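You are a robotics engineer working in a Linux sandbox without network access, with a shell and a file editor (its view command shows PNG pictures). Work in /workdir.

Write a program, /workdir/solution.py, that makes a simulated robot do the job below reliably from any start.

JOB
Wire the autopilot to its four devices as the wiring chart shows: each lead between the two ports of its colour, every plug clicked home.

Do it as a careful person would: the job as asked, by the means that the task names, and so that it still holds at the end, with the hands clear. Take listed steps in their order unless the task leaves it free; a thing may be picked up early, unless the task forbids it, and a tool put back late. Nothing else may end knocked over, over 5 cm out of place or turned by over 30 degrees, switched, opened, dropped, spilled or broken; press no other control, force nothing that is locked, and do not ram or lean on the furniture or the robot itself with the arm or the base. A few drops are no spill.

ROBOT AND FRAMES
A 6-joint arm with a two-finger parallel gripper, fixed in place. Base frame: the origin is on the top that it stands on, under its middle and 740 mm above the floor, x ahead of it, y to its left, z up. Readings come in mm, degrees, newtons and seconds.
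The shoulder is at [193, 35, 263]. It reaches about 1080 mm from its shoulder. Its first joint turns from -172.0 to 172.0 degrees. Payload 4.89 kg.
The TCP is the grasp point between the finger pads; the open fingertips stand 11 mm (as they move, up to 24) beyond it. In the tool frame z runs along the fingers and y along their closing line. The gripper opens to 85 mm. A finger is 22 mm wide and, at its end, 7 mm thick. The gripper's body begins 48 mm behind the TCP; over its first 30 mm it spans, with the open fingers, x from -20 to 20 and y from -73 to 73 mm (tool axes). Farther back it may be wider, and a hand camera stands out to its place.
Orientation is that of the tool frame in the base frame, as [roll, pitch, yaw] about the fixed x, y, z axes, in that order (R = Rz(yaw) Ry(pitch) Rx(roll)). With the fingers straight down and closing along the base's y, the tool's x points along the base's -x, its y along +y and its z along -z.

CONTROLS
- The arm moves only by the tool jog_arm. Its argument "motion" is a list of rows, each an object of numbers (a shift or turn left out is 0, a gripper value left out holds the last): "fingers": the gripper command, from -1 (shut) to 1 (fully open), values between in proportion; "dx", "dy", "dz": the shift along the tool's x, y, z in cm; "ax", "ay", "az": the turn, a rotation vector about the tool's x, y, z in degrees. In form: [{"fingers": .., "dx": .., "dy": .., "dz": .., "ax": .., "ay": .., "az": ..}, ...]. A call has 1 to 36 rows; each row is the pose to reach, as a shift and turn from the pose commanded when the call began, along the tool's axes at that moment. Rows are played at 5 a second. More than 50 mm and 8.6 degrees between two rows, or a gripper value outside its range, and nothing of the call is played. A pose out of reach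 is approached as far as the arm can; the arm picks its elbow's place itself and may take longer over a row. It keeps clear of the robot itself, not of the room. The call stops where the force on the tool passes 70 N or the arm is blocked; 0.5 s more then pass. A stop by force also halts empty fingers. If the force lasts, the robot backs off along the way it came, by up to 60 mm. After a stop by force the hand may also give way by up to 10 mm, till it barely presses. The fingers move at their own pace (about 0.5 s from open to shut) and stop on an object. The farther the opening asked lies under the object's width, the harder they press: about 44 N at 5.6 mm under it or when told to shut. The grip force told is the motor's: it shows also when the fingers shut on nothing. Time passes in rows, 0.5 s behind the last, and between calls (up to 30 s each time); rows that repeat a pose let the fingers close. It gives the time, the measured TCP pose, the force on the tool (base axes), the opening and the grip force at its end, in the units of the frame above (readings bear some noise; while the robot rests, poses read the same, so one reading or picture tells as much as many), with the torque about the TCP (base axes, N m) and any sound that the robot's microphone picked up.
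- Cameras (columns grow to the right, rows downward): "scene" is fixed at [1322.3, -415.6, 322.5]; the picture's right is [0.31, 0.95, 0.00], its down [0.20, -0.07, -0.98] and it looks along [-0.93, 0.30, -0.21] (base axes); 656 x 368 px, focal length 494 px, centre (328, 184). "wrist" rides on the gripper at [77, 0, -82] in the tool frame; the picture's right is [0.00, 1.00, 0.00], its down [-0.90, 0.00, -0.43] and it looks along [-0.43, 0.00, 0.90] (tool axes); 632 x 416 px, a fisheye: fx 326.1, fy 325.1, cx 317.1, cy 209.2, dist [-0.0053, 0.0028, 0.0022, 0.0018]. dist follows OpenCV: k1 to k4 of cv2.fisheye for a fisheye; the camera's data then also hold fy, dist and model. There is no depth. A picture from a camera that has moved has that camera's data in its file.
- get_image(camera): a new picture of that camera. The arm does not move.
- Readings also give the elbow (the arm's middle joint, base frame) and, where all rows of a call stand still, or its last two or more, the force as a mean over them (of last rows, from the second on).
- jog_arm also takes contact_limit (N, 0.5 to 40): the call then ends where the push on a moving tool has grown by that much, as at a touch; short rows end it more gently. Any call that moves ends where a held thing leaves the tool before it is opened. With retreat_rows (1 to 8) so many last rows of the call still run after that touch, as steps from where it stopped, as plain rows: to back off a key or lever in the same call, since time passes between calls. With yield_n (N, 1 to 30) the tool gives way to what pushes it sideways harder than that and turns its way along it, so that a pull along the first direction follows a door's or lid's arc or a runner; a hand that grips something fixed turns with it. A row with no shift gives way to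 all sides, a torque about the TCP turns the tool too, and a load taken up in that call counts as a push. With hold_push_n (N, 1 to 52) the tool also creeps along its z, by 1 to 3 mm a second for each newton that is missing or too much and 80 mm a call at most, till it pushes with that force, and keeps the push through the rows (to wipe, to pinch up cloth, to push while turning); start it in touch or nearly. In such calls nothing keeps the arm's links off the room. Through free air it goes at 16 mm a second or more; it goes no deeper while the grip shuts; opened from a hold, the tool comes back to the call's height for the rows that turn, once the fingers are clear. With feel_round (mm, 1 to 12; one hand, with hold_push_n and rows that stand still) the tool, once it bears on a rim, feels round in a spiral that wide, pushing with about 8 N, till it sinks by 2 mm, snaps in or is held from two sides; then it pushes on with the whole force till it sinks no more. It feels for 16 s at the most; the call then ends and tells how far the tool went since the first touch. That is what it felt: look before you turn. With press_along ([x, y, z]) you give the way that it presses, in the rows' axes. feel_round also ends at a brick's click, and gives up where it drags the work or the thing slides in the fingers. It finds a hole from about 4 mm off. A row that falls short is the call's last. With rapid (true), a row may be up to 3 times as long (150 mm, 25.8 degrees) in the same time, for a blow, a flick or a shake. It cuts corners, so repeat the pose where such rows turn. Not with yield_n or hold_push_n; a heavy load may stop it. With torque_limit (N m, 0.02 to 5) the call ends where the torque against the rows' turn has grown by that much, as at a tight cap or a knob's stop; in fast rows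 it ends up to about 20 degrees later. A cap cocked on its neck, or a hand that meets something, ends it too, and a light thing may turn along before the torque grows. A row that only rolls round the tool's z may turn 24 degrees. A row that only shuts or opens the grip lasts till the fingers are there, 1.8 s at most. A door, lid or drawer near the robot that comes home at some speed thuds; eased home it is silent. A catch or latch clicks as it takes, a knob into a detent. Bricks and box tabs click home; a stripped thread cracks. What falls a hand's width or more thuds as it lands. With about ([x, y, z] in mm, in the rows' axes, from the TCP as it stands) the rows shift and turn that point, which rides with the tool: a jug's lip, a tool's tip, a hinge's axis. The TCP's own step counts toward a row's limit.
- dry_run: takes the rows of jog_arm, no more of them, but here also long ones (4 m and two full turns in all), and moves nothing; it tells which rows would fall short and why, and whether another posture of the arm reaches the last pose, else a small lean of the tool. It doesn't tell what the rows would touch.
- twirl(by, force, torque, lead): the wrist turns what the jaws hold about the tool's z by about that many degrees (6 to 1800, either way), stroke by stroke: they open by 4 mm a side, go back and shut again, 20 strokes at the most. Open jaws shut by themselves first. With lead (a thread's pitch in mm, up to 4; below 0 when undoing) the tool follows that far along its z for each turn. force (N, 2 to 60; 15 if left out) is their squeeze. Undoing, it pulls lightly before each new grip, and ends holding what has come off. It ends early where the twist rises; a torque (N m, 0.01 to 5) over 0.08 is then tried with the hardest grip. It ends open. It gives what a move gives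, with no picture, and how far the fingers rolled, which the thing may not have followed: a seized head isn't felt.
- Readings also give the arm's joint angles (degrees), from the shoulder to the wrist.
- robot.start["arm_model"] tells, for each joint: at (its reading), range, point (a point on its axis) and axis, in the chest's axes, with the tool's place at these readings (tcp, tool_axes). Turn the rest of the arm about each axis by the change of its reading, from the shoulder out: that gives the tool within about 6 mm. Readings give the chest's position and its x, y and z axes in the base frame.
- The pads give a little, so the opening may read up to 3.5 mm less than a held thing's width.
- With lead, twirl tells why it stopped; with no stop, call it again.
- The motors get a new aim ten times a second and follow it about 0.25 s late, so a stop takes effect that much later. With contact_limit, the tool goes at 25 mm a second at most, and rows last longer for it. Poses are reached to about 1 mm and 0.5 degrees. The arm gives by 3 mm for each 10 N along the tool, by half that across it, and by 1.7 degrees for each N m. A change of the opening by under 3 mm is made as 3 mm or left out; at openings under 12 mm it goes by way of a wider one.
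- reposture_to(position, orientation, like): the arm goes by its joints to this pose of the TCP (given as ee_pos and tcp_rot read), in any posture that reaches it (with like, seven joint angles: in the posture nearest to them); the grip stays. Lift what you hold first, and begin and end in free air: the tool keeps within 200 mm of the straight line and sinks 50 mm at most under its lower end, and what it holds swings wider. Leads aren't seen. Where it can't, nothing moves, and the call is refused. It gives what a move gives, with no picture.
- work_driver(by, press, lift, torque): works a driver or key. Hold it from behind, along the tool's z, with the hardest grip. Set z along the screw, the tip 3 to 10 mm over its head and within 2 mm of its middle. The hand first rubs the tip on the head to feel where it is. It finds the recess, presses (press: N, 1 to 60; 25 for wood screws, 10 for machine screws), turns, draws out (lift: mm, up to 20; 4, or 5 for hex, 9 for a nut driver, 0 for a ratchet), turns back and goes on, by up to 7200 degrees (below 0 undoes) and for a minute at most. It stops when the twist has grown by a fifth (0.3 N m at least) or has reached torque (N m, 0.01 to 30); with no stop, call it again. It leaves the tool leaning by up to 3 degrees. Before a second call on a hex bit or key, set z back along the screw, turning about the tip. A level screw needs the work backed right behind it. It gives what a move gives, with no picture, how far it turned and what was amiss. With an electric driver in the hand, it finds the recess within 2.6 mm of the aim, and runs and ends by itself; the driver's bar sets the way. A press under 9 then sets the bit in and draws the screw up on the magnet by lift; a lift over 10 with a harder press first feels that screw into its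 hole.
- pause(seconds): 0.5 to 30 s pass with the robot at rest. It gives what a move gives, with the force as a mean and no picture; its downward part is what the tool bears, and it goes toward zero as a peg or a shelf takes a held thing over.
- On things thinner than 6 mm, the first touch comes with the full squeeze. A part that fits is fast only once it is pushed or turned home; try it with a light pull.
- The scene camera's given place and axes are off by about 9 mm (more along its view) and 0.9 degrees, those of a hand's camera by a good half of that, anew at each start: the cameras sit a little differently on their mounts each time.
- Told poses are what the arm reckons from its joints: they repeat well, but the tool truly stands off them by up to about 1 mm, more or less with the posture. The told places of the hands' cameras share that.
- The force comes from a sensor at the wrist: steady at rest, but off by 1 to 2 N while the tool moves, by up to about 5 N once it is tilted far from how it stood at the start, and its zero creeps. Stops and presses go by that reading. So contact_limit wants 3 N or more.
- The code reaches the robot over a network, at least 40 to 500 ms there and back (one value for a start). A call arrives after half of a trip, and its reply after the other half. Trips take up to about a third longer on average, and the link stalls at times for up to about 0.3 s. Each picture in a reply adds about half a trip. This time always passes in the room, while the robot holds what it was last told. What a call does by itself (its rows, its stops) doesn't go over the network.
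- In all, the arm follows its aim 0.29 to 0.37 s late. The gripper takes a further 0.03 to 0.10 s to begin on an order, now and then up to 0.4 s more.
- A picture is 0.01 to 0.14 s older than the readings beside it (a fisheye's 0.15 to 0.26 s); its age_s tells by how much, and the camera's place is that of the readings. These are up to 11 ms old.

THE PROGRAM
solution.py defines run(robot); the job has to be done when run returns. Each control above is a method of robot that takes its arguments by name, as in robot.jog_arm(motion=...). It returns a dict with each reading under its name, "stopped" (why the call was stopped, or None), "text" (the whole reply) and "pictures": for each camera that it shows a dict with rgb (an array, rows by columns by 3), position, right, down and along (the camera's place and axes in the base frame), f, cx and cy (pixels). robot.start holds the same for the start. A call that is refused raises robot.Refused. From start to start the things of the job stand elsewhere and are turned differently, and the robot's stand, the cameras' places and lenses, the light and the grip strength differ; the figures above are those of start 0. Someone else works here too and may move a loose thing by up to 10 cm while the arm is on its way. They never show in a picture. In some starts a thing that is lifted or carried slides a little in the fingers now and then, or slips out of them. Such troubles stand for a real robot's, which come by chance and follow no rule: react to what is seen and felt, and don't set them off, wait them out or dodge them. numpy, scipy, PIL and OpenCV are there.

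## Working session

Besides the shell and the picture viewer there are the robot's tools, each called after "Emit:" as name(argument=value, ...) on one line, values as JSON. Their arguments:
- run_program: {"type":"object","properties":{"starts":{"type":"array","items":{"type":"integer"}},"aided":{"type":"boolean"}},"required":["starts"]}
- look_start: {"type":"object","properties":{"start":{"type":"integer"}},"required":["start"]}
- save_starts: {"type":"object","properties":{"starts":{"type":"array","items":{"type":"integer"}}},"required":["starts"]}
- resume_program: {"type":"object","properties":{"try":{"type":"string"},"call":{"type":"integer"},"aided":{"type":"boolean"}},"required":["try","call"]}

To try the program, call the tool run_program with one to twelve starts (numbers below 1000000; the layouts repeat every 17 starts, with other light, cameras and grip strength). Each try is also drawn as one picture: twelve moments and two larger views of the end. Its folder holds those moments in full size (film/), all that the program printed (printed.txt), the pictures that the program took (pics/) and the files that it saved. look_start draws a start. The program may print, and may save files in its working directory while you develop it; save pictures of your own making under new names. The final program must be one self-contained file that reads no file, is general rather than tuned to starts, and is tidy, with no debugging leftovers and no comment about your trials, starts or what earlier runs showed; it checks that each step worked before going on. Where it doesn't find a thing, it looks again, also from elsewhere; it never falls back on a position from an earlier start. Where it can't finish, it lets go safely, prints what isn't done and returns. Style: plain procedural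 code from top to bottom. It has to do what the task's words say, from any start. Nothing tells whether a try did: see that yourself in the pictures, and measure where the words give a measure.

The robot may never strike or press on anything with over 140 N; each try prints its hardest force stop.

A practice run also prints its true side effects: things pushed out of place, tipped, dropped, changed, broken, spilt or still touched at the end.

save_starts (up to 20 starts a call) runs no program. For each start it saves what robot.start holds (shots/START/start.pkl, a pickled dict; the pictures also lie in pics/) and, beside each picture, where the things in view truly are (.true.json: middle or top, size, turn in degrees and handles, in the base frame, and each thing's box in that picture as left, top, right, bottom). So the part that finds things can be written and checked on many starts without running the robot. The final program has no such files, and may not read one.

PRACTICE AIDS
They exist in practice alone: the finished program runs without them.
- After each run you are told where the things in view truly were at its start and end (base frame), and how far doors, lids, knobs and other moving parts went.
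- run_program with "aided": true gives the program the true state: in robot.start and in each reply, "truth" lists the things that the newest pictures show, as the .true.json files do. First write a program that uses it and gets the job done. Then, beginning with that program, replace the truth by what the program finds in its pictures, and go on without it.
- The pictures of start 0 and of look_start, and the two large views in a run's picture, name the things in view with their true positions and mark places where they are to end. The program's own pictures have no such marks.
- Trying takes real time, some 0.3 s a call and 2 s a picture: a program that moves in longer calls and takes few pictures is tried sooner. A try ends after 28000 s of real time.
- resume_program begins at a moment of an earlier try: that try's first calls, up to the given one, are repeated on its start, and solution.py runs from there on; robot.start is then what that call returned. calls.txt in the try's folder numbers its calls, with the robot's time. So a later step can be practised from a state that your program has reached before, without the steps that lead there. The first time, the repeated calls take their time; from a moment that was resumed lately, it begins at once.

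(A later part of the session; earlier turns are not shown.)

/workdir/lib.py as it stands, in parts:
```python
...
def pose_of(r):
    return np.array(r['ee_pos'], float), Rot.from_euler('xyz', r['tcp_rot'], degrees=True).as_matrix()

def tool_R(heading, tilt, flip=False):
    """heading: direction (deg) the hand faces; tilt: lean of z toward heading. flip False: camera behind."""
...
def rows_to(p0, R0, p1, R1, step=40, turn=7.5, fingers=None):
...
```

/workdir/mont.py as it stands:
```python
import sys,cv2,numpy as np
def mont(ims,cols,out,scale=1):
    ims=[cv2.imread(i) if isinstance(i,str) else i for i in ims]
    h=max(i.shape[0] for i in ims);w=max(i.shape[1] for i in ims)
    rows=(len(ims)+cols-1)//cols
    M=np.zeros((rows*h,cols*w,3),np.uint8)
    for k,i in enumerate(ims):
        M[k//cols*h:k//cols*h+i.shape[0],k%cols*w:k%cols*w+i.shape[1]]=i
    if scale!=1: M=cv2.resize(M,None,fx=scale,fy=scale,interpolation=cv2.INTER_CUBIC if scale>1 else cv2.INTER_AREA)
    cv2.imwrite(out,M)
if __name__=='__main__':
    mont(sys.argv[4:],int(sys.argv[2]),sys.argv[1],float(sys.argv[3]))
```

```bash
cd /workdir; head -65 runs/006_start0/printed.txt | cut -c1-220
```

```text
go [ 550 -200  300] 3.6 [550.0, -199.9, 299.9] [179.8, -0.1, -90.0] F [-0.2, -0.2, -0.2] M [0.03, -0.05, 0.0] w 85.2 0.0 [] []
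go [495.7 -76.7  87.2] 6.4 [495.9, -76.6, 87.3] [-179.8, 14.8, -84.9] F [0.4, 0.2, 0.6] M [-0.02, 0.04, 0.03] w 30.0 0.2 [] []
go [495.7 -76.7  42.2] 8.2 [495.7, -76.5, 42.2] [179.9, 14.9, -84.9] F [0.7, -0.1, 0.7] M [0.01, 0.08, 0.04] w 30.0 0.1 [] []
go [495.7 -76.7  27.2] 11.2 [495.6, -76.6, 27.1] [179.9, 14.9, -84.9] F [0.4, 0.0, 0.8] M [0.0, 0.05, 0.03] w 30.0 0.1 [] []
go [495.7 -76.7  27.2] 13.4 [495.6, -76.6, 27.2] [179.9, 14.9, -84.9] F [-0.1, 0.0, 1.3] M [-0.02, -0.01, 0.0] w 16.1 44.0 ['mean force: [0.28, 0.07, 1.3]'] ['mean force']
go [495.7 -76.7  87.2] 16.7 [495.5, -76.5, 87.3] [179.9, 14.9, -84.9] F [0.7, -0.2, -0.2] M [0.04, 0.1, 0.01] w 16.1 44.1 [] []
go [280.  -77.5  81.5] 21.1 [286.3, -77.3, 81.9] [179.8, 14.9, -90.0] F [0.4, 0.4, 0.4] M [-0.04, 0.03, 0.02] w 16.1 43.9 ["out of reach, approached as far as the arm can: row 11 (row 11: the arm would meet the robot's b
go [280.  -62.5  61.5] 22.5 [286.5, -77.3, 81.9] [179.8, 14.9, -90.0] F [0.4, 0.6, 0.3] M [-0.06, 0.03, 0.02] w 16.1 43.9 ["out of reach, approached as far as the arm can: row 1 (row 1: the arm would meet the robot's bod
go [273.5 -47.7  41.1] 23.9 [286.5, -77.3, 81.9] [179.8, 14.9, -90.0] F [0.5, 0.4, 0.3] M [-0.03, 0.03, 0.02] w 16.1 44.0 ["out of reach, approached as far as the arm can: row 1 (row 1: the arm would meet the robot's bod
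go [267.  -32.9  20.6] 25.4 [286.5, -77.3, 81.9] [179.8, 14.9, -90.0] F [0.6, 0.5, 0.4] M [-0.06, 0.06, 0.02] w 16.1 43.9 ["out of reach, approached as far as the arm can: row 1 (row 1: the arm would meet the robot's bod
go [267.  -31.9  20.6] 27.7 [286.5, -77.3, 81.9] [179.8, 14.9, -90.0] F [0.3, 0.6, 0.3] M [-0.06, 0.02, 0.02] w 16.1 43.6 [] []
go [267.  -30.9  20.6] 29.4 [286.5, -77.3, 81.9] [179.8, 14.9, -90.0] F [0.4, 0.8, 0.2] M [-0.07, 0.03, 0.02] w 16.1 43.5 [] []
go [267.  -29.9  20.6] 31.0 [286.5, -77.3, 81.9] [179.8, 14.9, -90.0] F [0.6, 0.5, 0.4] M [-0.04, 0.06, 0.03] w 16.1 44.2 [] []
go [267.  -28.9  20.6] 32.6 [286.5, -77.3, 81.9] [179.8, 14.9, -90.0] F [0.2, 0.7, 0.1] M [-0.06, 0.01, 0.01] w 16.1 43.9 [] []
go [267.  -27.9  20.6] 34.1 [286.5, -77.3, 81.9] [179.8, 14.9, -90.0] F [0.5, 0.2, 0.2] M [0.0, 0.05, 0.03] w 16.1 43.6 [] []
go [267.  -26.9  20.6] 35.7 [286.5, -77.3, 81.9] [179.8, 14.9, -90.0] F [0.4, 0.4, 0.1] M [-0.02, 0.03, 0.02] w 16.1 44.1 [] []
go [267.  -25.9  20.6] 37.4 [286.5, -77.3, 81.9] [179.8, 14.9, -90.0] F [0.4, 0.4, 0.4] M [-0.03, 0.03, 0.02] w 16.1 43.2 [] []
go [267.  -24.9  20.6] 39.0 [286.5, -77.3, 81.9] [179.8, 14.9, -90.0] F [0.2, 0.4, 0.1] M [-0.02, 0.02, 0.02] w 16.1 43.6 [] []
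go [267.  -23.9  20.6] 40.6 [286.5, -77.3, 81.9] [179.8, 14.9, -90.0] F [0.5, 0.3, 0.3] M [-0.02, 0.05, 0.02] w 16.1 43.6 [] []
go [267.  -22.9  20.6] 42.2 [286.5, -77.3, 81.9] [179.8, 14.9, -90.0] F [0.5, 0.4, 0.2] M [-0.03, 0.04, 0.03] w 16.1 43.6 [] []
go [267.  -21.9  20.6] 43.8 [286.5, -77.3, 81.9] [179.8, 14.9, -90.0] F [0.3, 0.5, 0.3] M [-0.04, 0.01, 0.02] w 16.1 43.6 [] []
go [267.  -20.9  20.6] 45.4 [286.5, -77.3, 81.9] [179.8, 14.9, -90.0] F [0.5, 0.6, 0.4] M [-0.06, 0.05, 0.04] w 16.1 44.4 [] []
go [267.  -19.9  20.6] 47.0 [286.5, -77.3, 81.9] [179.8, 14.9, -90.0] F [0.4, 0.5, 0.2] M [-0.03, 0.05, 0.03] w 16.1 44.2 [] []
go [267.  -18.9  20.6] 48.6 [286.5, -77.3, 81.9] [179.8, 14.9, -90.0] F [0.4, 0.3, 0.4] M [-0.02, 0.02, 0.02] w 16.1 43.5 [] []
go [267.  -17.9  20.6] 50.2 [286.5, -77.3, 81.9] [179.8, 14.9, -90.0] F [0.8, 0.5, 0.4] M [-0.04, 0.09, 0.03] w 16.1 43.8 [] []
go [267.  -16.9  20.6] 51.8 [286.5, -77.3, 81.9] [179.8, 14.9, -90.0] F [0.4, 0.3, 0.3] M [-0.01, 0.04, 0.02] w 16.1 44.0 [] []
go [267.  -15.9  20.6] 53.4 [286.5, -77.3, 81.9] [179.8, 14.9, -90.0] F [0.4, 0.3, 0.1] M [-0.01, 0.04, 0.02] w 16.1 43.6 [] []
go [267.  -14.9  20.6] 55.0 [286.5, -77.3, 81.9] [179.8, 14.9, -90.0] F [0.9, 0.3, 0.3] M [-0.02, 0.1, 0.03] w 16.1 43.4 [] []
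go [267.  -13.9  20.6] 56.6 [286.5, -77.3, 81.9] [179.8, 14.9, -90.0] F [0.3, 0.4, 0.1] M [-0.02, 0.03, 0.01] w 16.1 43.4 [] []
go [267.  -12.9  20.6] 58.2 [286.5, -77.3, 81.9] [179.8, 14.9, -90.0] F [0.4, 0.4, 0.2] M [-0.02, 0.04, 0.03] w 16.1 43.7 [] []
go [267.  -11.9  20.6] 59.8 [286.5, -77.3, 81.9] [179.8, 14.9, -90.0] F [0.6, 0.4, 0.4] M [-0.03, 0.06, 0.02] w 16.1 43.9 [] []
go [267.  -10.9  20.6] 61.5 [286.5, -77.3, 81.9] [179.8, 14.9, -90.0] F [0.5, 0.4, 0.2] M [-0.03, 0.05, 0.03] w 16.1 44.1 [] []
go [267.   -9.9  20.6] 63.1 [286.5, -77.3, 81.9] [179.8, 14.9, -90.0] F [0.4, 0.3, 0.5] M [-0.02, 0.05, 0.02] w 16.1 43.8 [] []
go [267.   -8.9  20.6] 64.7 [286.5, -77.3, 81.9] [179.8, 14.9, -90.0] F [0.7, 0.0, 0.5] M [0.02, 0.07, 0.02] w 16.1 44.0 [] []
go [267.   -7.9  20.6] 66.3 [286.5, -77.3, 81.9] [179.8, 14.9, -90.0] F [0.5, 0.1, 0.4] M [0.01, 0.06, 0.03] w 16.1 44.3 [] []
go [267.   -6.9  20.6] 67.9 [286.5, -77.3, 81.9] [179.8, 14.9, -90.0] F [0.5, 0.2, 0.5] M [-0.01, 0.05, 0.02] w 16.1 43.9 [] []
go [267.   -5.9  20.6] 69.5 [286.5, -77.3, 81.9] [179.8, 14.9, -90.0] F [0.5, 0.3, 0.2] M [0.0, 0.05, 0.03] w 16.1 43.8 [] []
go [267.   -4.9  20.6] 71.2 [286.5, -77.3, 81.9] [179.8, 14.9, -90.0] F [0.6, 0.2, 0.5] M [-0.01, 0.06, 0.03] w 16.1 44.2 [] []
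go [267.   -3.9  20.6] 72.8 [286.5, -77.3, 81.9] [179.8, 14.9, -90.0] F [0.8, 0.1, 0.2] M [0.02, 0.08, 0.03] w 16.1 43.5 [] []
go [267.   -2.9  20.6] 74.4 [286.5, -77.3, 81.9] [179.8, 14.9, -90.0] F [0.2, 0.3, 0.0] M [0.0, 0.01, 0.02] w 16.1 43.9 [] []
go [267.  -77.3  20.6] 77.0 [286.0, -151.7, 81.9] [179.8, 14.9, -90.0] F [0.7, 0.5, 0.6] M [-0.06, 0.09, 0.03] w 16.1 44.3 [] []
go [267.  -77.3  20.6] 79.2 [286.0, -151.6, 81.8] [179.8, 14.9, -90.0] F [0.5, 0.4, 0.5] M [-0.03, 0.08, 0.02] w 25.7 0.0 ['mean force: [0.55, 0.56, 0.44]'] ['mean force']
go [267.  -87.3  80.6] 82.4 [286.3, -161.8, 141.8] [179.8, 14.9, -90.0] F [0.7, 0.0, 0.5] M [0.0, 0.1, 0.01] w 25.7 0.0 [] []
go [ 361.1 -113.9   87.2] 85.6 [380.9, -187.6, 148.3] [179.8, 15.0, -120.8] F [0.4, 0.2, 0.6] M [-0.04, 0.06, 0.02] w 29.5 0.1 [] []
go [ 361.1 -113.9   42.2] 87.4 [380.7, -187.9, 103.2] [179.8, 15.0, -120.8] F [0.4, 0.3, 0.5] M [-0.04, 0.07, 0.02] w 29.5 0.0 [] []
go [ 361.1 -113.9   27.2] 90.4 [380.8, -188.2, 88.0] [179.8, 15.0, -120.8] F [0.3, 0.3, 0.3] M [-0.03, 0.05, 0.02] w 29.5 0.1 [] []
go [ 361.1 -113.9   27.2] 92.5 [380.8, -188.2, 88.0] [179.8, 15.0, -120.8] F [0.2, 0.6, 0.3] M [-0.07, 0.04, 0.02] w 0.0 35.5 ['mean force: [0.14, 0.45, 0.46]'] ['mean force']
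go [ 361.1 -113.9   87.2] 95.8 [380.7, -187.8, 148.4] [179.8, 15.0, -120.8] F [0.3, 0.4, -0.1] M [-0.03, 0.04, -0.03] w 0.0 35.3 [] []
go [385.3 -73.5  81.5] 99.0 [404.6, -147.5, 142.6] [-179.9, 15.0, -89.7] F [0.0, -0.1, 0.5] M [0.0, -0.02, -0.02] w 0.0 35.6 [] []
go [385.3 -58.5  61.5] 101.0 [404.3, -132.5, 122.7] [-179.9, 15.0, -89.7] F [0.6, -0.4, 0.5] M [0.07, 0.08, 0.03] w 0.0 34.8 [] []
go [3.663e+02 1.550e+01 3.000e-01] 103.0 [385.2, -59.0, 61.7] [-179.9, 15.0, -89.7] F [0.4, -0.1, 0.7] M [0.02, 0.04, 0.02] w 0.0 35.2 [] []
go [366.4  16.    0. ] 104.6 [385.5, -57.9, 61.5] [-179.9, 15.0, -89.7] F [0.5, 0.2, 0.4] M [-0.02, 0.06, 0.02] w 0.0 35.9 [] []
go [366.4  17.    0. ] 107.1 [385.6, -57.3, 61.0] [-179.9, 15.0, -89.7] F [0.7, 0.1, 0.5] M [-0.01, 0.06, 0.02] w 0.0 35.5 [] []
go [366.4  18.    0. ] 108.8 [386.2, -56.2, 60.9] [-179.9, 15.0, -89.7] F [0.5, -0.1, 0.1] M [0.04, 0.06, 0.02] w 0.0 35.2 [] []
go [366.4  19.    0. ] 110.3 [385.5, -55.2, 60.8] [-179.9, 15.0, -89.7] F [0.5, 0.2, 0.2] M [0.0, 0.05, 0.02] w 0.0 35.7 [] []
go [366.4  20.    0. ] 112.0 [385.8, -54.3, 60.9] [-179.9, 15.0, -89.7] F [0.5, -0.1, 0.2] M [0.03, 0.05, 0.02] w 0.0 35.7 [] []
go [366.4  21.    0. ] 113.6 [386.2, -53.1, 60.8] [-179.9, 15.0, -89.7] F [0.4, 0.1, 0.6] M [-0.01, 0.04, 0.02] w 0.0 35.9 [] []
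go [366.4  22.    0. ] 115.2 [385.4, -51.9, 60.7] [-179.9, 15.0, -89.7] F [0.3, -0.1, 0.5] M [0.02, 0.03, 0.01] w 0.0 35.4 [] []
go [366.4  23.    0. ] 116.8 [385.6, -51.1, 60.8] [-179.9, 15.0, -89.7] F [0.3, -0.1, 0.6] M [0.02, 0.04, 0.01] w 0.0 35.1 [] []
go [366.4  24.    0. ] 118.5 [386.2, -49.9, 60.7] [-179.9, 15.0, -89.7] F [0.5, -0.3, 0.5] M [0.05, 0.06, 0.02] w 0.0 35.6 [] []
go [366.4  25.    0. ] 120.1 [385.4, -48.8, 60.7] [-179.9, 15.0, -89.7] F [0.5, 0.1, 0.3] M [0.02, 0.07, 0.01] w 0.0 35.3 [] []
go [366.4  26.    0. ] 121.7 [385.6, -47.8, 60.7] [-179.9, 15.0, -89.7] F [0.5, -0.2, 0.0] M [0.05, 0.05, 0.01] w 0.0 34.6 [] []
go [366.4  27.    0. ] 123.3 [386.0, -46.7, 60.6] [-179.9, 15.0, -89.7] F [0.5, -0.2, 0.1] M [0.04, 0.05, 0.0] w 0.0 35.2 [] []
go [366.4  28.    0. ] 125.0 [385.4, -45.6, 60.6] [-179.9, 15.0, -89.7] F [0.0, 0.0, 0.4] M [0.03, -0.01, -0.01] w 0.0 34.7 [] []
go [366.4  29.    0. ] 126.6 [385.6, -44.8, 60.3] [-179.9, 15.0, -89.7] F [0.1, -0.3, -0.3] M [0.08, 0.0, -0.01] w 0.0 35.8 [] []
```

```bash
cd /workdir; sed -n 7,8p runs/006_start0/printed.txt; ls runs/006_start0/film runs/006_start0/pics; python3 mont.py tmp/a.png 2 1.5 runs/006_start0/film/01* runs/006_start0/film/02* runs/006_start0/pics/*wrist.png; python3 -c "
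import cv2;a=cv2.imread('tmp/a.png');cv2.imwrite('tmp/a.png',a[:624*3])"
```

```text
go [280.  -77.5  81.5] 21.1 [286.3, -77.3, 81.9] [179.8, 14.9, -90.0] F [0.4, 0.4, 0.4] M [-0.04, 0.03, 0.02] w 16.1 43.9 ["out of reach, approached as far as the arm can: row 11 (row 11: the arm would meet the robot's body; short by 6.0 mm and 0.0 degrees)"] ['out of reach, approached as far as the arm can']
go [280.  -62.5  61.5] 22.5 [286.5, -77.3, 81.9] [179.8, 14.9, -90.0] F [0.4, 0.6, 0.3] M [-0.06, 0.03, 0.02] w 16.1 43.9 ["out of reach, approached as far as the arm can: row 1 (row 1: the arm would meet the robot's body; short by 8.0 mm and 0.0 degrees)"] ['out of reach, approached as far as the arm can']
runs/006_start0/film:
00_0s.png
01_21s.png
02_47s.png
03_66s.png
04_93s.png
05_110s.png
06_139s.png
07_165s.png
08_206s.png
09_242s.png
10_302s.png
11_322s.png

runs/006_start0/pics:
000_scene.json
000_scene.png
000_wrist.json
000_wrist.png
005_wrist.json
005_wrist.png
009_wrist.json
009_wrist.png
011_wrist.json
011_wrist.png
017_wrist.json
017_wrist.png
056_wrist.json
056_wrist.png
060_wrist.json
060_wrist.png
062_wrist.json
062_wrist.png
066_wrist.json
066_wrist.png
070_wrist.json
070_wrist.png
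072_wrist.json
072_wrist.png
079_wrist.json
079_wrist.png
114_wrist.json
114_wrist.png
118_wrist.json
118_wrist.png
120_wrist.json
120_wrist.png
124_wrist.json
124_wrist.png
127_wrist.json
127_wrist.png
129_wrist.json
129_wrist.png
135_wrist.json
135_wrist.png
171_wrist.json
171_wrist.png
174_wrist.json
174_wrist.png
176_wrist.json
176_wrist.png
180_wrist.json
180_wrist.png
183_wrist.json
183_wrist.png
185_wrist.json
185_wrist.png
191_wrist.json
191_wrist.png
225_wrist.json
225_wrist.png
228_wrist.json
228_wrist.png
231_wrist.json
231_wrist.png
232_scene.json
232_scene.png
```

View /workdir/tmp/a.png

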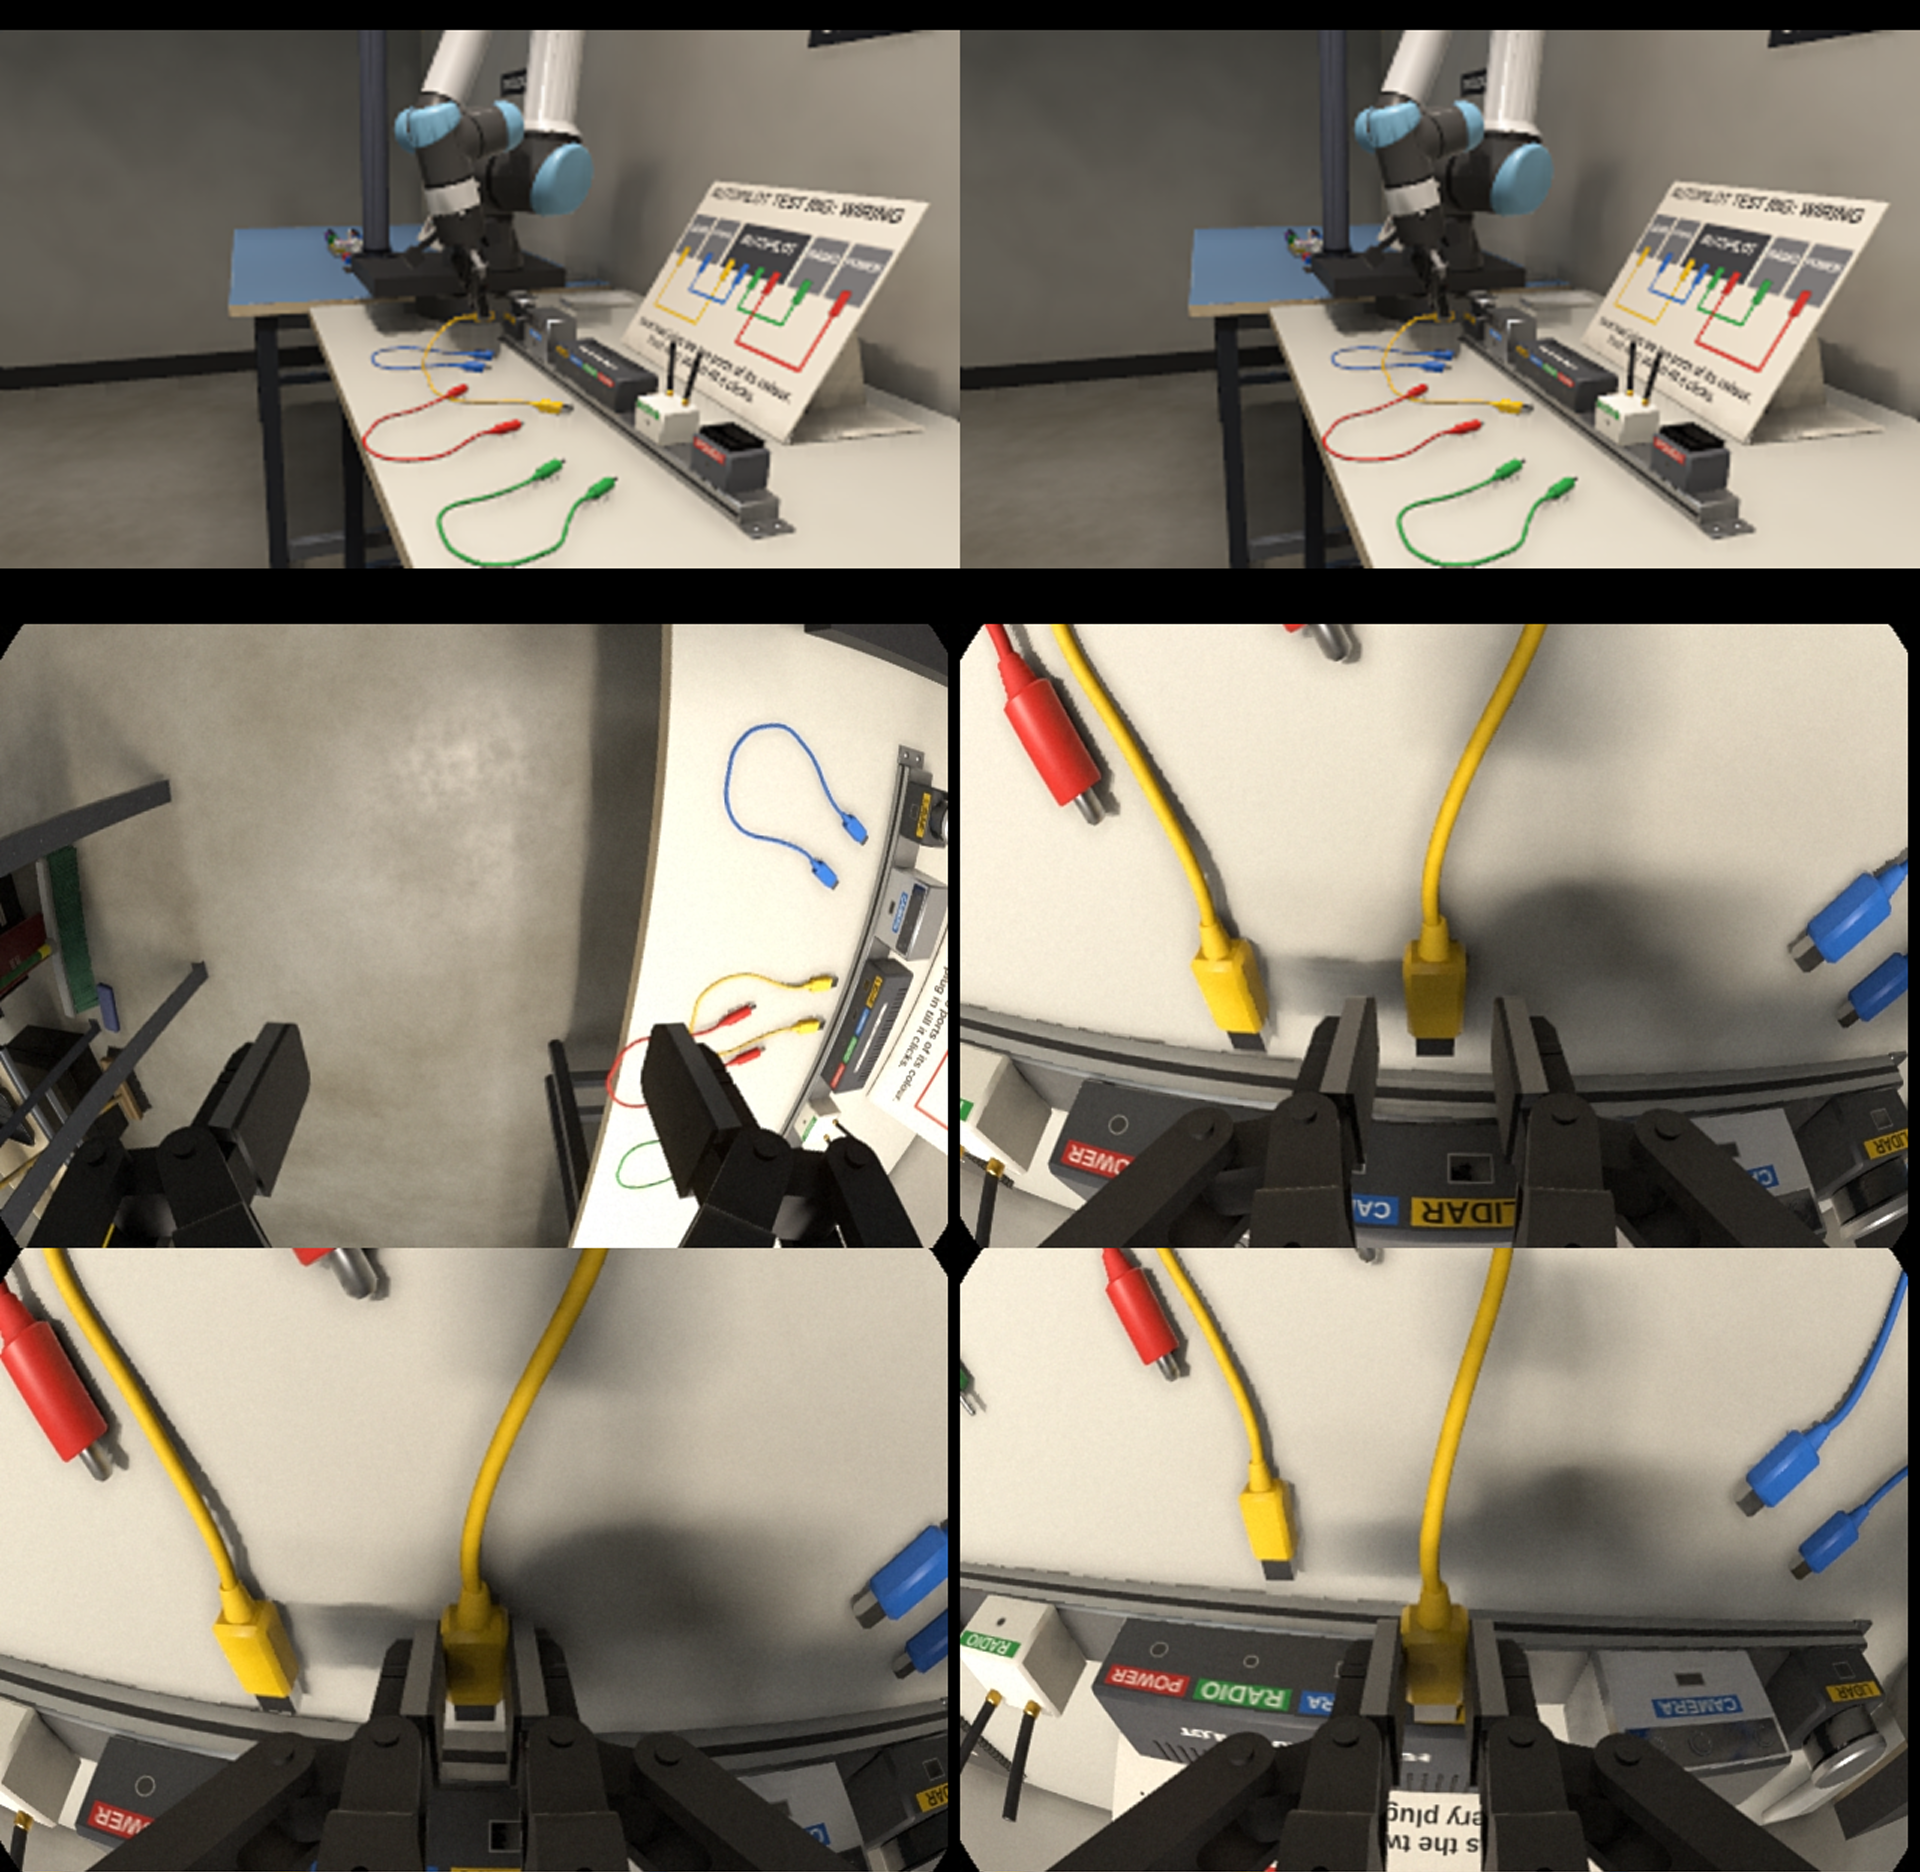

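```bash
cd /workdir; cat > explore5.py <<'E'
def run(robot):
    S = {'r': robot.start}
    log = [(robot.start, robot.start)]
    def go(p, R, fingers=None, **k):
        p0, R0 = pose_of(S['r'])
        rows = rows_to(p0, R0, p, R, fingers=fingers)
        S['r'] = robot.jog_arm(motion=rows+rows[-1:]*2, **k)
        if 'out of reach' in S['r']['text']: print(S['r']['text'])
    def snap(c='wrist'):
        r = robot.get_image(camera=c)
        log.append((S['r'], r))
    P = np.array([t['centre'] for t in robot.start['truth'] if 'plug' in t['name']])
    c = P.mean(0); c[2] = 0
    yaw = -41 if c[1] < -300 else 0
    h = 90+yaw
    f = np.array([np.cos(np.radians(h)), np.sin(np.radians(h)), 0]); u = np.array([f[1], -f[0], 0])
    p0, R0 = pose_of(S['r'])
    go([p0[0], p0[1], 380], R0)
    go(c - 20*f + [0, 0, 340], tool_R(h, 0)); snap()
    go(c - 60*f + [0, 0, 200], tool_R(h, 20)); snap()
    for a in (-120, 0, 160):
        go(c + a*u + [0, 0, 130], tool_R(h, 30)); snap()
    pickle.dump(log, open('log.pkl', 'wb'))
E
cat lib.py explore5.py > solution.py
```

```text
(no output)
```

Emit:
run_program(starts=[0,1,2,3,4,5,6,7,8], aided=true)

```text
start 0: the program ran to its end; ended at 20 s after 11 calls; force stops 0; side effects: none; picture: runs/007_start0/film.png
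truly, at the start (base frame, mm): yellow lead middle [534.0, -171.0, 3.0]; yellow plug middle [495.0, -69.0, 7.0], turned 5.0 degrees; yellow plug middle [555.0, -63.0, 7.0], turned 4.0 degrees; blue lead middle [286.0, -183.0, 3.0]; blue plug middle [313.0, -79.0, 6.0], turned -31.0 degrees; blue plug middle [364.0, -109.0, 6.0], turned -31.0 degrees; green lead middle [784.0, -212.0, 3.0]; green plug middle [703.0, -137.0, 7.0], turned 31.0 degrees; green plug middle [754.0, -105.0, 7.0], turned 31.0 degrees; red lead middle [608.0, -254.0, 3.0]; red plug middle [531.0, -177.0, 7.0], turned 28.0 degrees; red plug middle [592.0, -142.0, 7.0], turned 23.0 degrees
truly, at the end (base frame, mm): yellow lead middle [534.0, -171.0, 3.0]; yellow plug middle [495.0, -69.0, 7.0], turned 5.0 degrees; yellow plug middle [555.0, -63.0, 7.0], turned 4.0 degrees; blue lead middle [286.0, -183.0, 3.0]; blue plug middle [313.0, -79.0, 6.0], turned -31.0 degrees; blue plug middle [364.0, -109.0, 6.0], turned -31.0 degrees; green lead middle [784.0, -212.0, 3.0]; green plug middle [703.0, -137.0, 7.0], turned 31.0 degrees; green plug middle [754.0, -105.0, 7.0], turned 31.0 degrees; red lead middle [608.0, -254.0, 3.0]; red plug middle [531.0, -177.0, 7.0], turned 28.0 degrees; red plug middle [592.0, -142.0, 7.0], turned 23.0 degrees; wiring chart middle [509.0, 248.0, 133.0], turned -4.0 degrees

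start 1: the program ran to its end; ended at 13 s after 11 calls; force stops 0; side effects: none; picture: runs/007_start1/film.png
truly, at the start (base frame, mm): yellow lead middle [457.0, -161.0, 3.0]; yellow plug middle [410.0, -62.0, 7.0], turned 10.0 degrees; yellow plug middle [469.0, -52.0, 7.0], turned 10.0 degrees; blue lead middle [345.0, -267.0, 3.0]; blue plug middle [295.0, -171.0, 6.0], turned 11.0 degrees; blue plug middle [354.0, -160.0, 6.0], turned 11.0 degrees; green lead middle [751.0, -233.0, 3.0]; green plug middle [716.0, -129.0, 7.0], turned 3.0 degrees; green plug middle [776.0, -126.0, 7.0], turned 3.0 degrees; red lead middle [574.0, -214.0, 3.0]; red plug middle [558.0, -107.0, 7.0], turned -8.0 degrees; red plug middle [618.0, -115.0, 7.0], turned -8.0 degrees; wiring chart middle [673.0, 154.0, 133.0], turned -3.0 degrees
truly, at the end (base frame, mm): yellow lead middle [457.0, -161.0, 3.0]; yellow plug middle [410.0, -62.0, 7.0], turned 10.0 degrees; yellow plug middle [469.0, -52.0, 7.0], turned 10.0 degrees; blue lead middle [345.0, -267.0, 3.0]; blue plug middle [295.0, -171.0, 6.0], turned 11.0 degrees; blue plug middle [354.0, -160.0, 6.0], turned 11.0 degrees; green lead middle [751.0, -233.0, 3.0]; green plug middle [716.0, -129.0, 7.0], turned 3.0 degrees; green plug middle [776.0, -126.0, 7.0], turned 3.0 degrees; red lead middle [574.0, -214.0, 3.0]; red plug middle [558.0, -107.0, 7.0], turned -8.0 degrees; red plug middle [618.0, -115.0, 7.0], turned -8.0 degrees; wiring chart middle [673.0, 154.0, 133.0], turned -3.0 degrees

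start 2: the program ran to its end; ended at 13 s after 11 calls; force stops 0; side effects: none; picture: runs/007_start2/film.png
truly, at the start (base frame, mm): yellow lead middle [338.0, -432.0, 3.0]; yellow plug middle [382.0, -332.0, 7.0], turned -39.0 degrees; yellow plug middle [428.0, -370.0, 7.0], turned -39.0 degrees; blue lead middle [120.0, -367.0, 3.0]; blue plug middle [169.0, -271.0, 6.0], turned -43.0 degrees; blue plug middle [213.0, -312.0, 6.0], turned -43.0 degrees; green lead middle [461.0, -609.0, 4.0]; green plug middle [534.0, -515.0, 7.0], turned -49.0 degrees; green plug middle [548.0, -566.0, 7.0], turned -45.0 degrees; red lead middle [425.0, -566.0, 4.0]; red plug middle [429.0, -459.0, 7.0], turned -19.0 degrees; red plug middle [487.0, -476.0, 7.0], turned -16.0 degrees
truly, at the end (base frame, mm): yellow lead middle [338.0, -432.0, 3.0]; yellow plug middle [382.0, -332.0, 7.0], turned -39.0 degrees; yellow plug middle [428.0, -370.0, 7.0], turned -39.0 degrees; blue lead middle [120.0, -367.0, 3.0]; blue plug middle [169.0, -271.0, 6.0], turned -43.0 degrees; blue plug middle [213.0, -312.0, 6.0], turned -43.0 degrees; green lead middle [461.0, -609.0, 4.0]; green plug middle [534.0, -515.0, 7.0], turned -49.0 degrees; green plug middle [548.0, -566.0, 7.0], turned -45.0 degrees; red lead middle [425.0, -566.0, 4.0]; red plug middle [429.0, -459.0, 7.0], turned -19.0 degrees; red plug middle [487.0, -476.0, 7.0], turned -16.0 degrees; wiring chart middle [529.0, -139.0, 133.0], turned -36.0 degrees

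start 3: the program ran to its end; ended at 15 s after 11 calls; force stops 0; side effects: none; picture: runs/007_start3/film.png
truly, at the start (base frame, mm): yellow lead middle [487.0, -250.0, 3.0]; yellow plug middle [434.0, -156.0, 7.0], turned 13.0 degrees; yellow plug middle [492.0, -138.0, 7.0], turned 12.0 degrees; blue lead middle [299.0, -255.0, 3.0]; blue plug middle [271.0, -151.0, 6.0], turned -1.0 degrees; blue plug middle [331.0, -151.0, 6.0], turned -1.0 degrees; green lead middle [794.0, -242.0, 3.0]; green plug middle [755.0, -139.0, 7.0], turned 5.0 degrees; green plug middle [814.0, -133.0, 7.0], turned 5.0 degrees; red lead middle [558.0, -253.0, 5.0]; red plug middle [546.0, -149.0, 6.0], turned -10.0 degrees; red plug middle [604.0, -153.0, 7.0], turned -8.0 degrees
truly, at the end (base frame, mm): yellow lead middle [487.0, -250.0, 3.0]; yellow plug middle [434.0, -156.0, 7.0], turned 13.0 degrees; yellow plug middle [492.0, -138.0, 7.0], turned 12.0 degrees; blue lead middle [299.0, -255.0, 3.0]; blue plug middle [271.0, -151.0, 6.0], turned -1.0 degrees; blue plug middle [331.0, -151.0, 6.0], turned -1.0 degrees; green lead middle [794.0, -242.0, 3.0]; green plug middle [755.0, -139.0, 7.0], turned 5.0 degrees; green plug middle [814.0, -133.0, 7.0], turned 5.0 degrees; red lead middle [558.0, -253.0, 5.0]; red plug middle [546.0, -149.0, 6.0], turned -10.0 degrees; red plug middle [604.0, -153.0, 7.0], turned -8.0 degrees; wiring chart middle [667.0, 202.0, 133.0], turned -6.0 degrees

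start 4: the program ran to its end; ended at 13 s after 11 calls; force stops 0; side effects: none; picture: runs/007_start4/film.png
truly, at the start (base frame, mm): yellow lead middle [339.0, -436.0, 3.0]; yellow plug middle [370.0, -331.0, 7.0], turned -32.0 degrees; yellow plug middle [421.0, -363.0, 7.0], turned -32.0 degrees; blue lead middle [171.0, -263.0, 3.0]; blue plug middle [242.0, -182.0, 6.0], turned -57.0 degrees; blue plug middle [275.0, -232.0, 6.0], turned -57.0 degrees; green lead middle [476.0, -585.0, 4.0]; green plug middle [531.0, -489.0, 7.0], turned -47.0 degrees; green plug middle [573.0, -533.0, 7.0], turned -46.0 degrees; red lead middle [403.0, -560.0, 4.0]; red plug middle [421.0, -454.0, 7.0], turned -26.0 degrees; red plug middle [475.0, -480.0, 7.0], turned -26.0 degrees
truly, at the end (base frame, mm): yellow lead middle [339.0, -436.0, 3.0]; yellow plug middle [370.0, -331.0, 7.0], turned -32.0 degrees; yellow plug middle [421.0, -363.0, 7.0], turned -32.0 degrees; blue lead middle [171.0, -263.0, 3.0]; blue plug middle [242.0, -182.0, 6.0], turned -57.0 degrees; blue plug middle [275.0, -232.0, 6.0], turned -57.0 degrees; green lead middle [476.0, -585.0, 4.0]; green plug middle [531.0, -489.0, 7.0], turned -47.0 degrees; green plug middle [573.0, -533.0, 7.0], turned -46.0 degrees; red lead middle [403.0, -560.0, 4.0]; red plug middle [421.0, -454.0, 7.0], turned -26.0 degrees; red plug middle [475.0, -480.0, 7.0], turned -26.0 degrees; wiring chart middle [520.0, -105.0, 133.0], turned -43.0 degrees

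start 5: the program ran to its end; ended at 14 s after 11 calls; force stops 0; side effects: none; picture: runs/007_start5/film.png
truly, at the start (base frame, mm): yellow lead middle [495.0, -211.0, 4.0]; yellow plug middle [431.0, -121.0, 7.0], turned 20.0 degrees; yellow plug middle [488.0, -101.0, 7.0], turned 19.0 degrees; blue lead middle [310.0, -203.0, 3.0]; blue plug middle [292.0, -97.0, 6.0], turned -7.0 degrees; blue plug middle [352.0, -103.0, 6.0], turned -7.0 degrees; green lead middle [675.0, -176.0, 3.0]; green plug middle [708.0, -71.0, 7.0], turned -34.0 degrees; green plug middle [759.0, -104.0, 7.0], turned -33.0 degrees; red lead middle [559.0, -163.0, 3.0]; red plug middle [574.0, -59.0, 7.0], turned -21.0 degrees; red plug middle [629.0, -77.0, 7.0], turned -30.0 degrees; wiring chart middle [647.0, 206.0, 133.0], turned -9.0 degrees
truly, at the end (base frame, mm): yellow lead middle [495.0, -211.0, 4.0]; yellow plug middle [431.0, -121.0, 7.0], turned 20.0 degrees; yellow plug middle [488.0, -101.0, 7.0], turned 19.0 degrees; blue lead middle [310.0, -203.0, 3.0]; blue plug middle [292.0, -97.0, 6.0], turned -7.0 degrees; blue plug middle [352.0, -103.0, 6.0], turned -7.0 degrees; green lead middle [675.0, -176.0, 3.0]; green plug middle [708.0, -71.0, 7.0], turned -34.0 degrees; green plug middle [759.0, -104.0, 7.0], turned -33.0 degrees; red lead middle [559.0, -163.0, 3.0]; red plug middle [574.0, -59.0, 7.0], turned -21.0 degrees; red plug middle [629.0, -77.0, 7.0], turned -30.0 degrees; wiring chart middle [647.0, 206.0, 133.0], turned -9.0 degrees

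start 6: the program ran to its end; ended at 16 s after 11 calls; force stops 0; side effects: none; picture: runs/007_start6/film.png
truly, at the start (base frame, mm): yellow lead middle [379.0, -212.0, 3.0]; yellow plug middle [416.0, -109.0, 7.0], turned -36.0 degrees; yellow plug middle [464.0, -144.0, 7.0], turned -36.0 degrees; blue lead middle [246.0, -245.0, 3.0]; blue plug middle [241.0, -137.0, 6.0], turned -14.0 degrees; blue plug middle [299.0, -151.0, 6.0], turned -14.0 degrees; green lead middle [718.0, -162.0, 3.0]; green plug middle [711.0, -48.0, 7.0], turned -18.0 degrees; green plug middle [768.0, -67.0, 7.0], turned -18.0 degrees; red lead middle [631.0, -232.0, 3.0]; red plug middle [604.0, -127.0, 7.0], turned -2.0 degrees; red plug middle [664.0, -129.0, 7.0], turned -2.0 degrees
truly, at the end (base frame, mm): yellow lead middle [379.0, -212.0, 3.0]; yellow plug middle [416.0, -109.0, 7.0], turned -36.0 degrees; yellow plug middle [464.0, -144.0, 7.0], turned -36.0 degrees; blue lead middle [246.0, -245.0, 3.0]; blue plug middle [241.0, -137.0, 6.0], turned -14.0 degrees; blue plug middle [299.0, -151.0, 6.0], turned -14.0 degrees; green lead middle [718.0, -162.0, 3.0]; green plug middle [711.0, -48.0, 7.0], turned -18.0 degrees; green plug middle [768.0, -67.0, 7.0], turned -18.0 degrees; red lead middle [631.0, -232.0, 3.0]; red plug middle [604.0, -127.0, 7.0], turned -2.0 degrees; red plug middle [664.0, -129.0, 7.0], turned -2.0 degrees; wiring chart middle [612.0, 225.0, 133.0], turned 9.0 degrees

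start 7: the program ran to its end; ended at 18 s after 11 calls; force stops 0; side effects: none; picture: runs/007_start7/film.png
truly, at the start (base frame, mm): yellow lead middle [408.0, -257.0, 3.0]; yellow plug middle [414.0, -147.0, 7.0], turned -19.0 degrees; yellow plug middle [470.0, -167.0, 7.0], turned -19.0 degrees; blue lead middle [260.0, -271.0, 3.0]; blue plug middle [288.0, -167.0, 6.0], turned -31.0 degrees; blue plug middle [339.0, -198.0, 6.0], turned -31.0 degrees; green lead middle [784.0, -224.0, 3.0]; green plug middle [793.0, -115.0, 7.0], turned -20.0 degrees; green plug middle [849.0, -135.0, 7.0], turned -20.0 degrees; red lead middle [580.0, -209.0, 3.0]; red plug middle [578.0, -101.0, 7.0], turned -15.0 degrees; red plug middle [636.0, -117.0, 7.0], turned -15.0 degrees
truly, at the end (base frame, mm): yellow lead middle [408.0, -257.0, 3.0]; yellow plug middle [414.0, -147.0, 7.0], turned -19.0 degrees; yellow plug middle [470.0, -167.0, 7.0], turned -19.0 degrees; blue lead middle [260.0, -271.0, 3.0]; blue plug middle [288.0, -167.0, 6.0], turned -31.0 degrees; blue plug middle [339.0, -198.0, 6.0], turned -31.0 degrees; green lead middle [784.0, -224.0, 3.0]; green plug middle [793.0, -115.0, 7.0], turned -20.0 degrees; green plug middle [849.0, -135.0, 7.0], turned -20.0 degrees; red lead middle [580.0, -209.0, 3.0]; red plug middle [578.0, -101.0, 7.0], turned -15.0 degrees; red plug middle [636.0, -117.0, 7.0], turned -15.0 degrees; wiring chart middle [559.0, 137.0, 133.0], turned -7.0 degrees

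start 8: the program ran to its end; ended at 17 s after 11 calls; force stops 0; side effects: none; picture: runs/007_start8/film.png
truly, at the start (base frame, mm): yellow lead middle [490.0, -292.0, 3.0]; yellow plug middle [474.0, -183.0, 7.0], turned -8.0 degrees; yellow plug middle [534.0, -192.0, 7.0], turned -8.0 degrees; blue lead middle [339.0, -231.0, 3.0]; blue plug middle [314.0, -126.0, 6.0], turned -3.0 degrees; blue plug middle [374.0, -129.0, 6.0], turned -3.0 degrees; green lead middle [761.0, -300.0, 3.0]; green plug middle [719.0, -198.0, 7.0], turned 6.0 degrees; green plug middle [779.0, -191.0, 7.0], turned 6.0 degrees; red lead middle [573.0, -232.0, 3.0]; red plug middle [558.0, -115.0, 7.0], turned -29.0 degrees; red plug middle [610.0, -145.0, 7.0], turned -29.0 degrees; wiring chart middle [545.0, 152.0, 133.0], turned 0.0 degrees
truly, at the end (base frame, mm): yellow lead middle [490.0, -292.0, 3.0]; yellow plug middle [474.0, -183.0, 7.0], turned -8.0 degrees; yellow plug middle [534.0, -192.0, 7.0], turned -8.0 degrees; blue lead middle [339.0, -231.0, 3.0]; blue plug middle [314.0, -126.0, 6.0], turned -3.0 degrees; blue plug middle [374.0, -129.0, 6.0], turned -3.0 degrees; green lead middle [761.0, -300.0, 3.0]; green plug middle [719.0, -198.0, 7.0], turned 6.0 degrees; green plug middle [779.0, -191.0, 7.0], turned 6.0 degrees; red lead middle [573.0, -232.0, 3.0]; red plug middle [558.0, -115.0, 7.0], turned -29.0 degrees; red plug middle [610.0, -145.0, 7.0], turned -29.0 degrees; wiring chart middle [545.0, 152.0, 133.0], turned 0.0 degrees
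```

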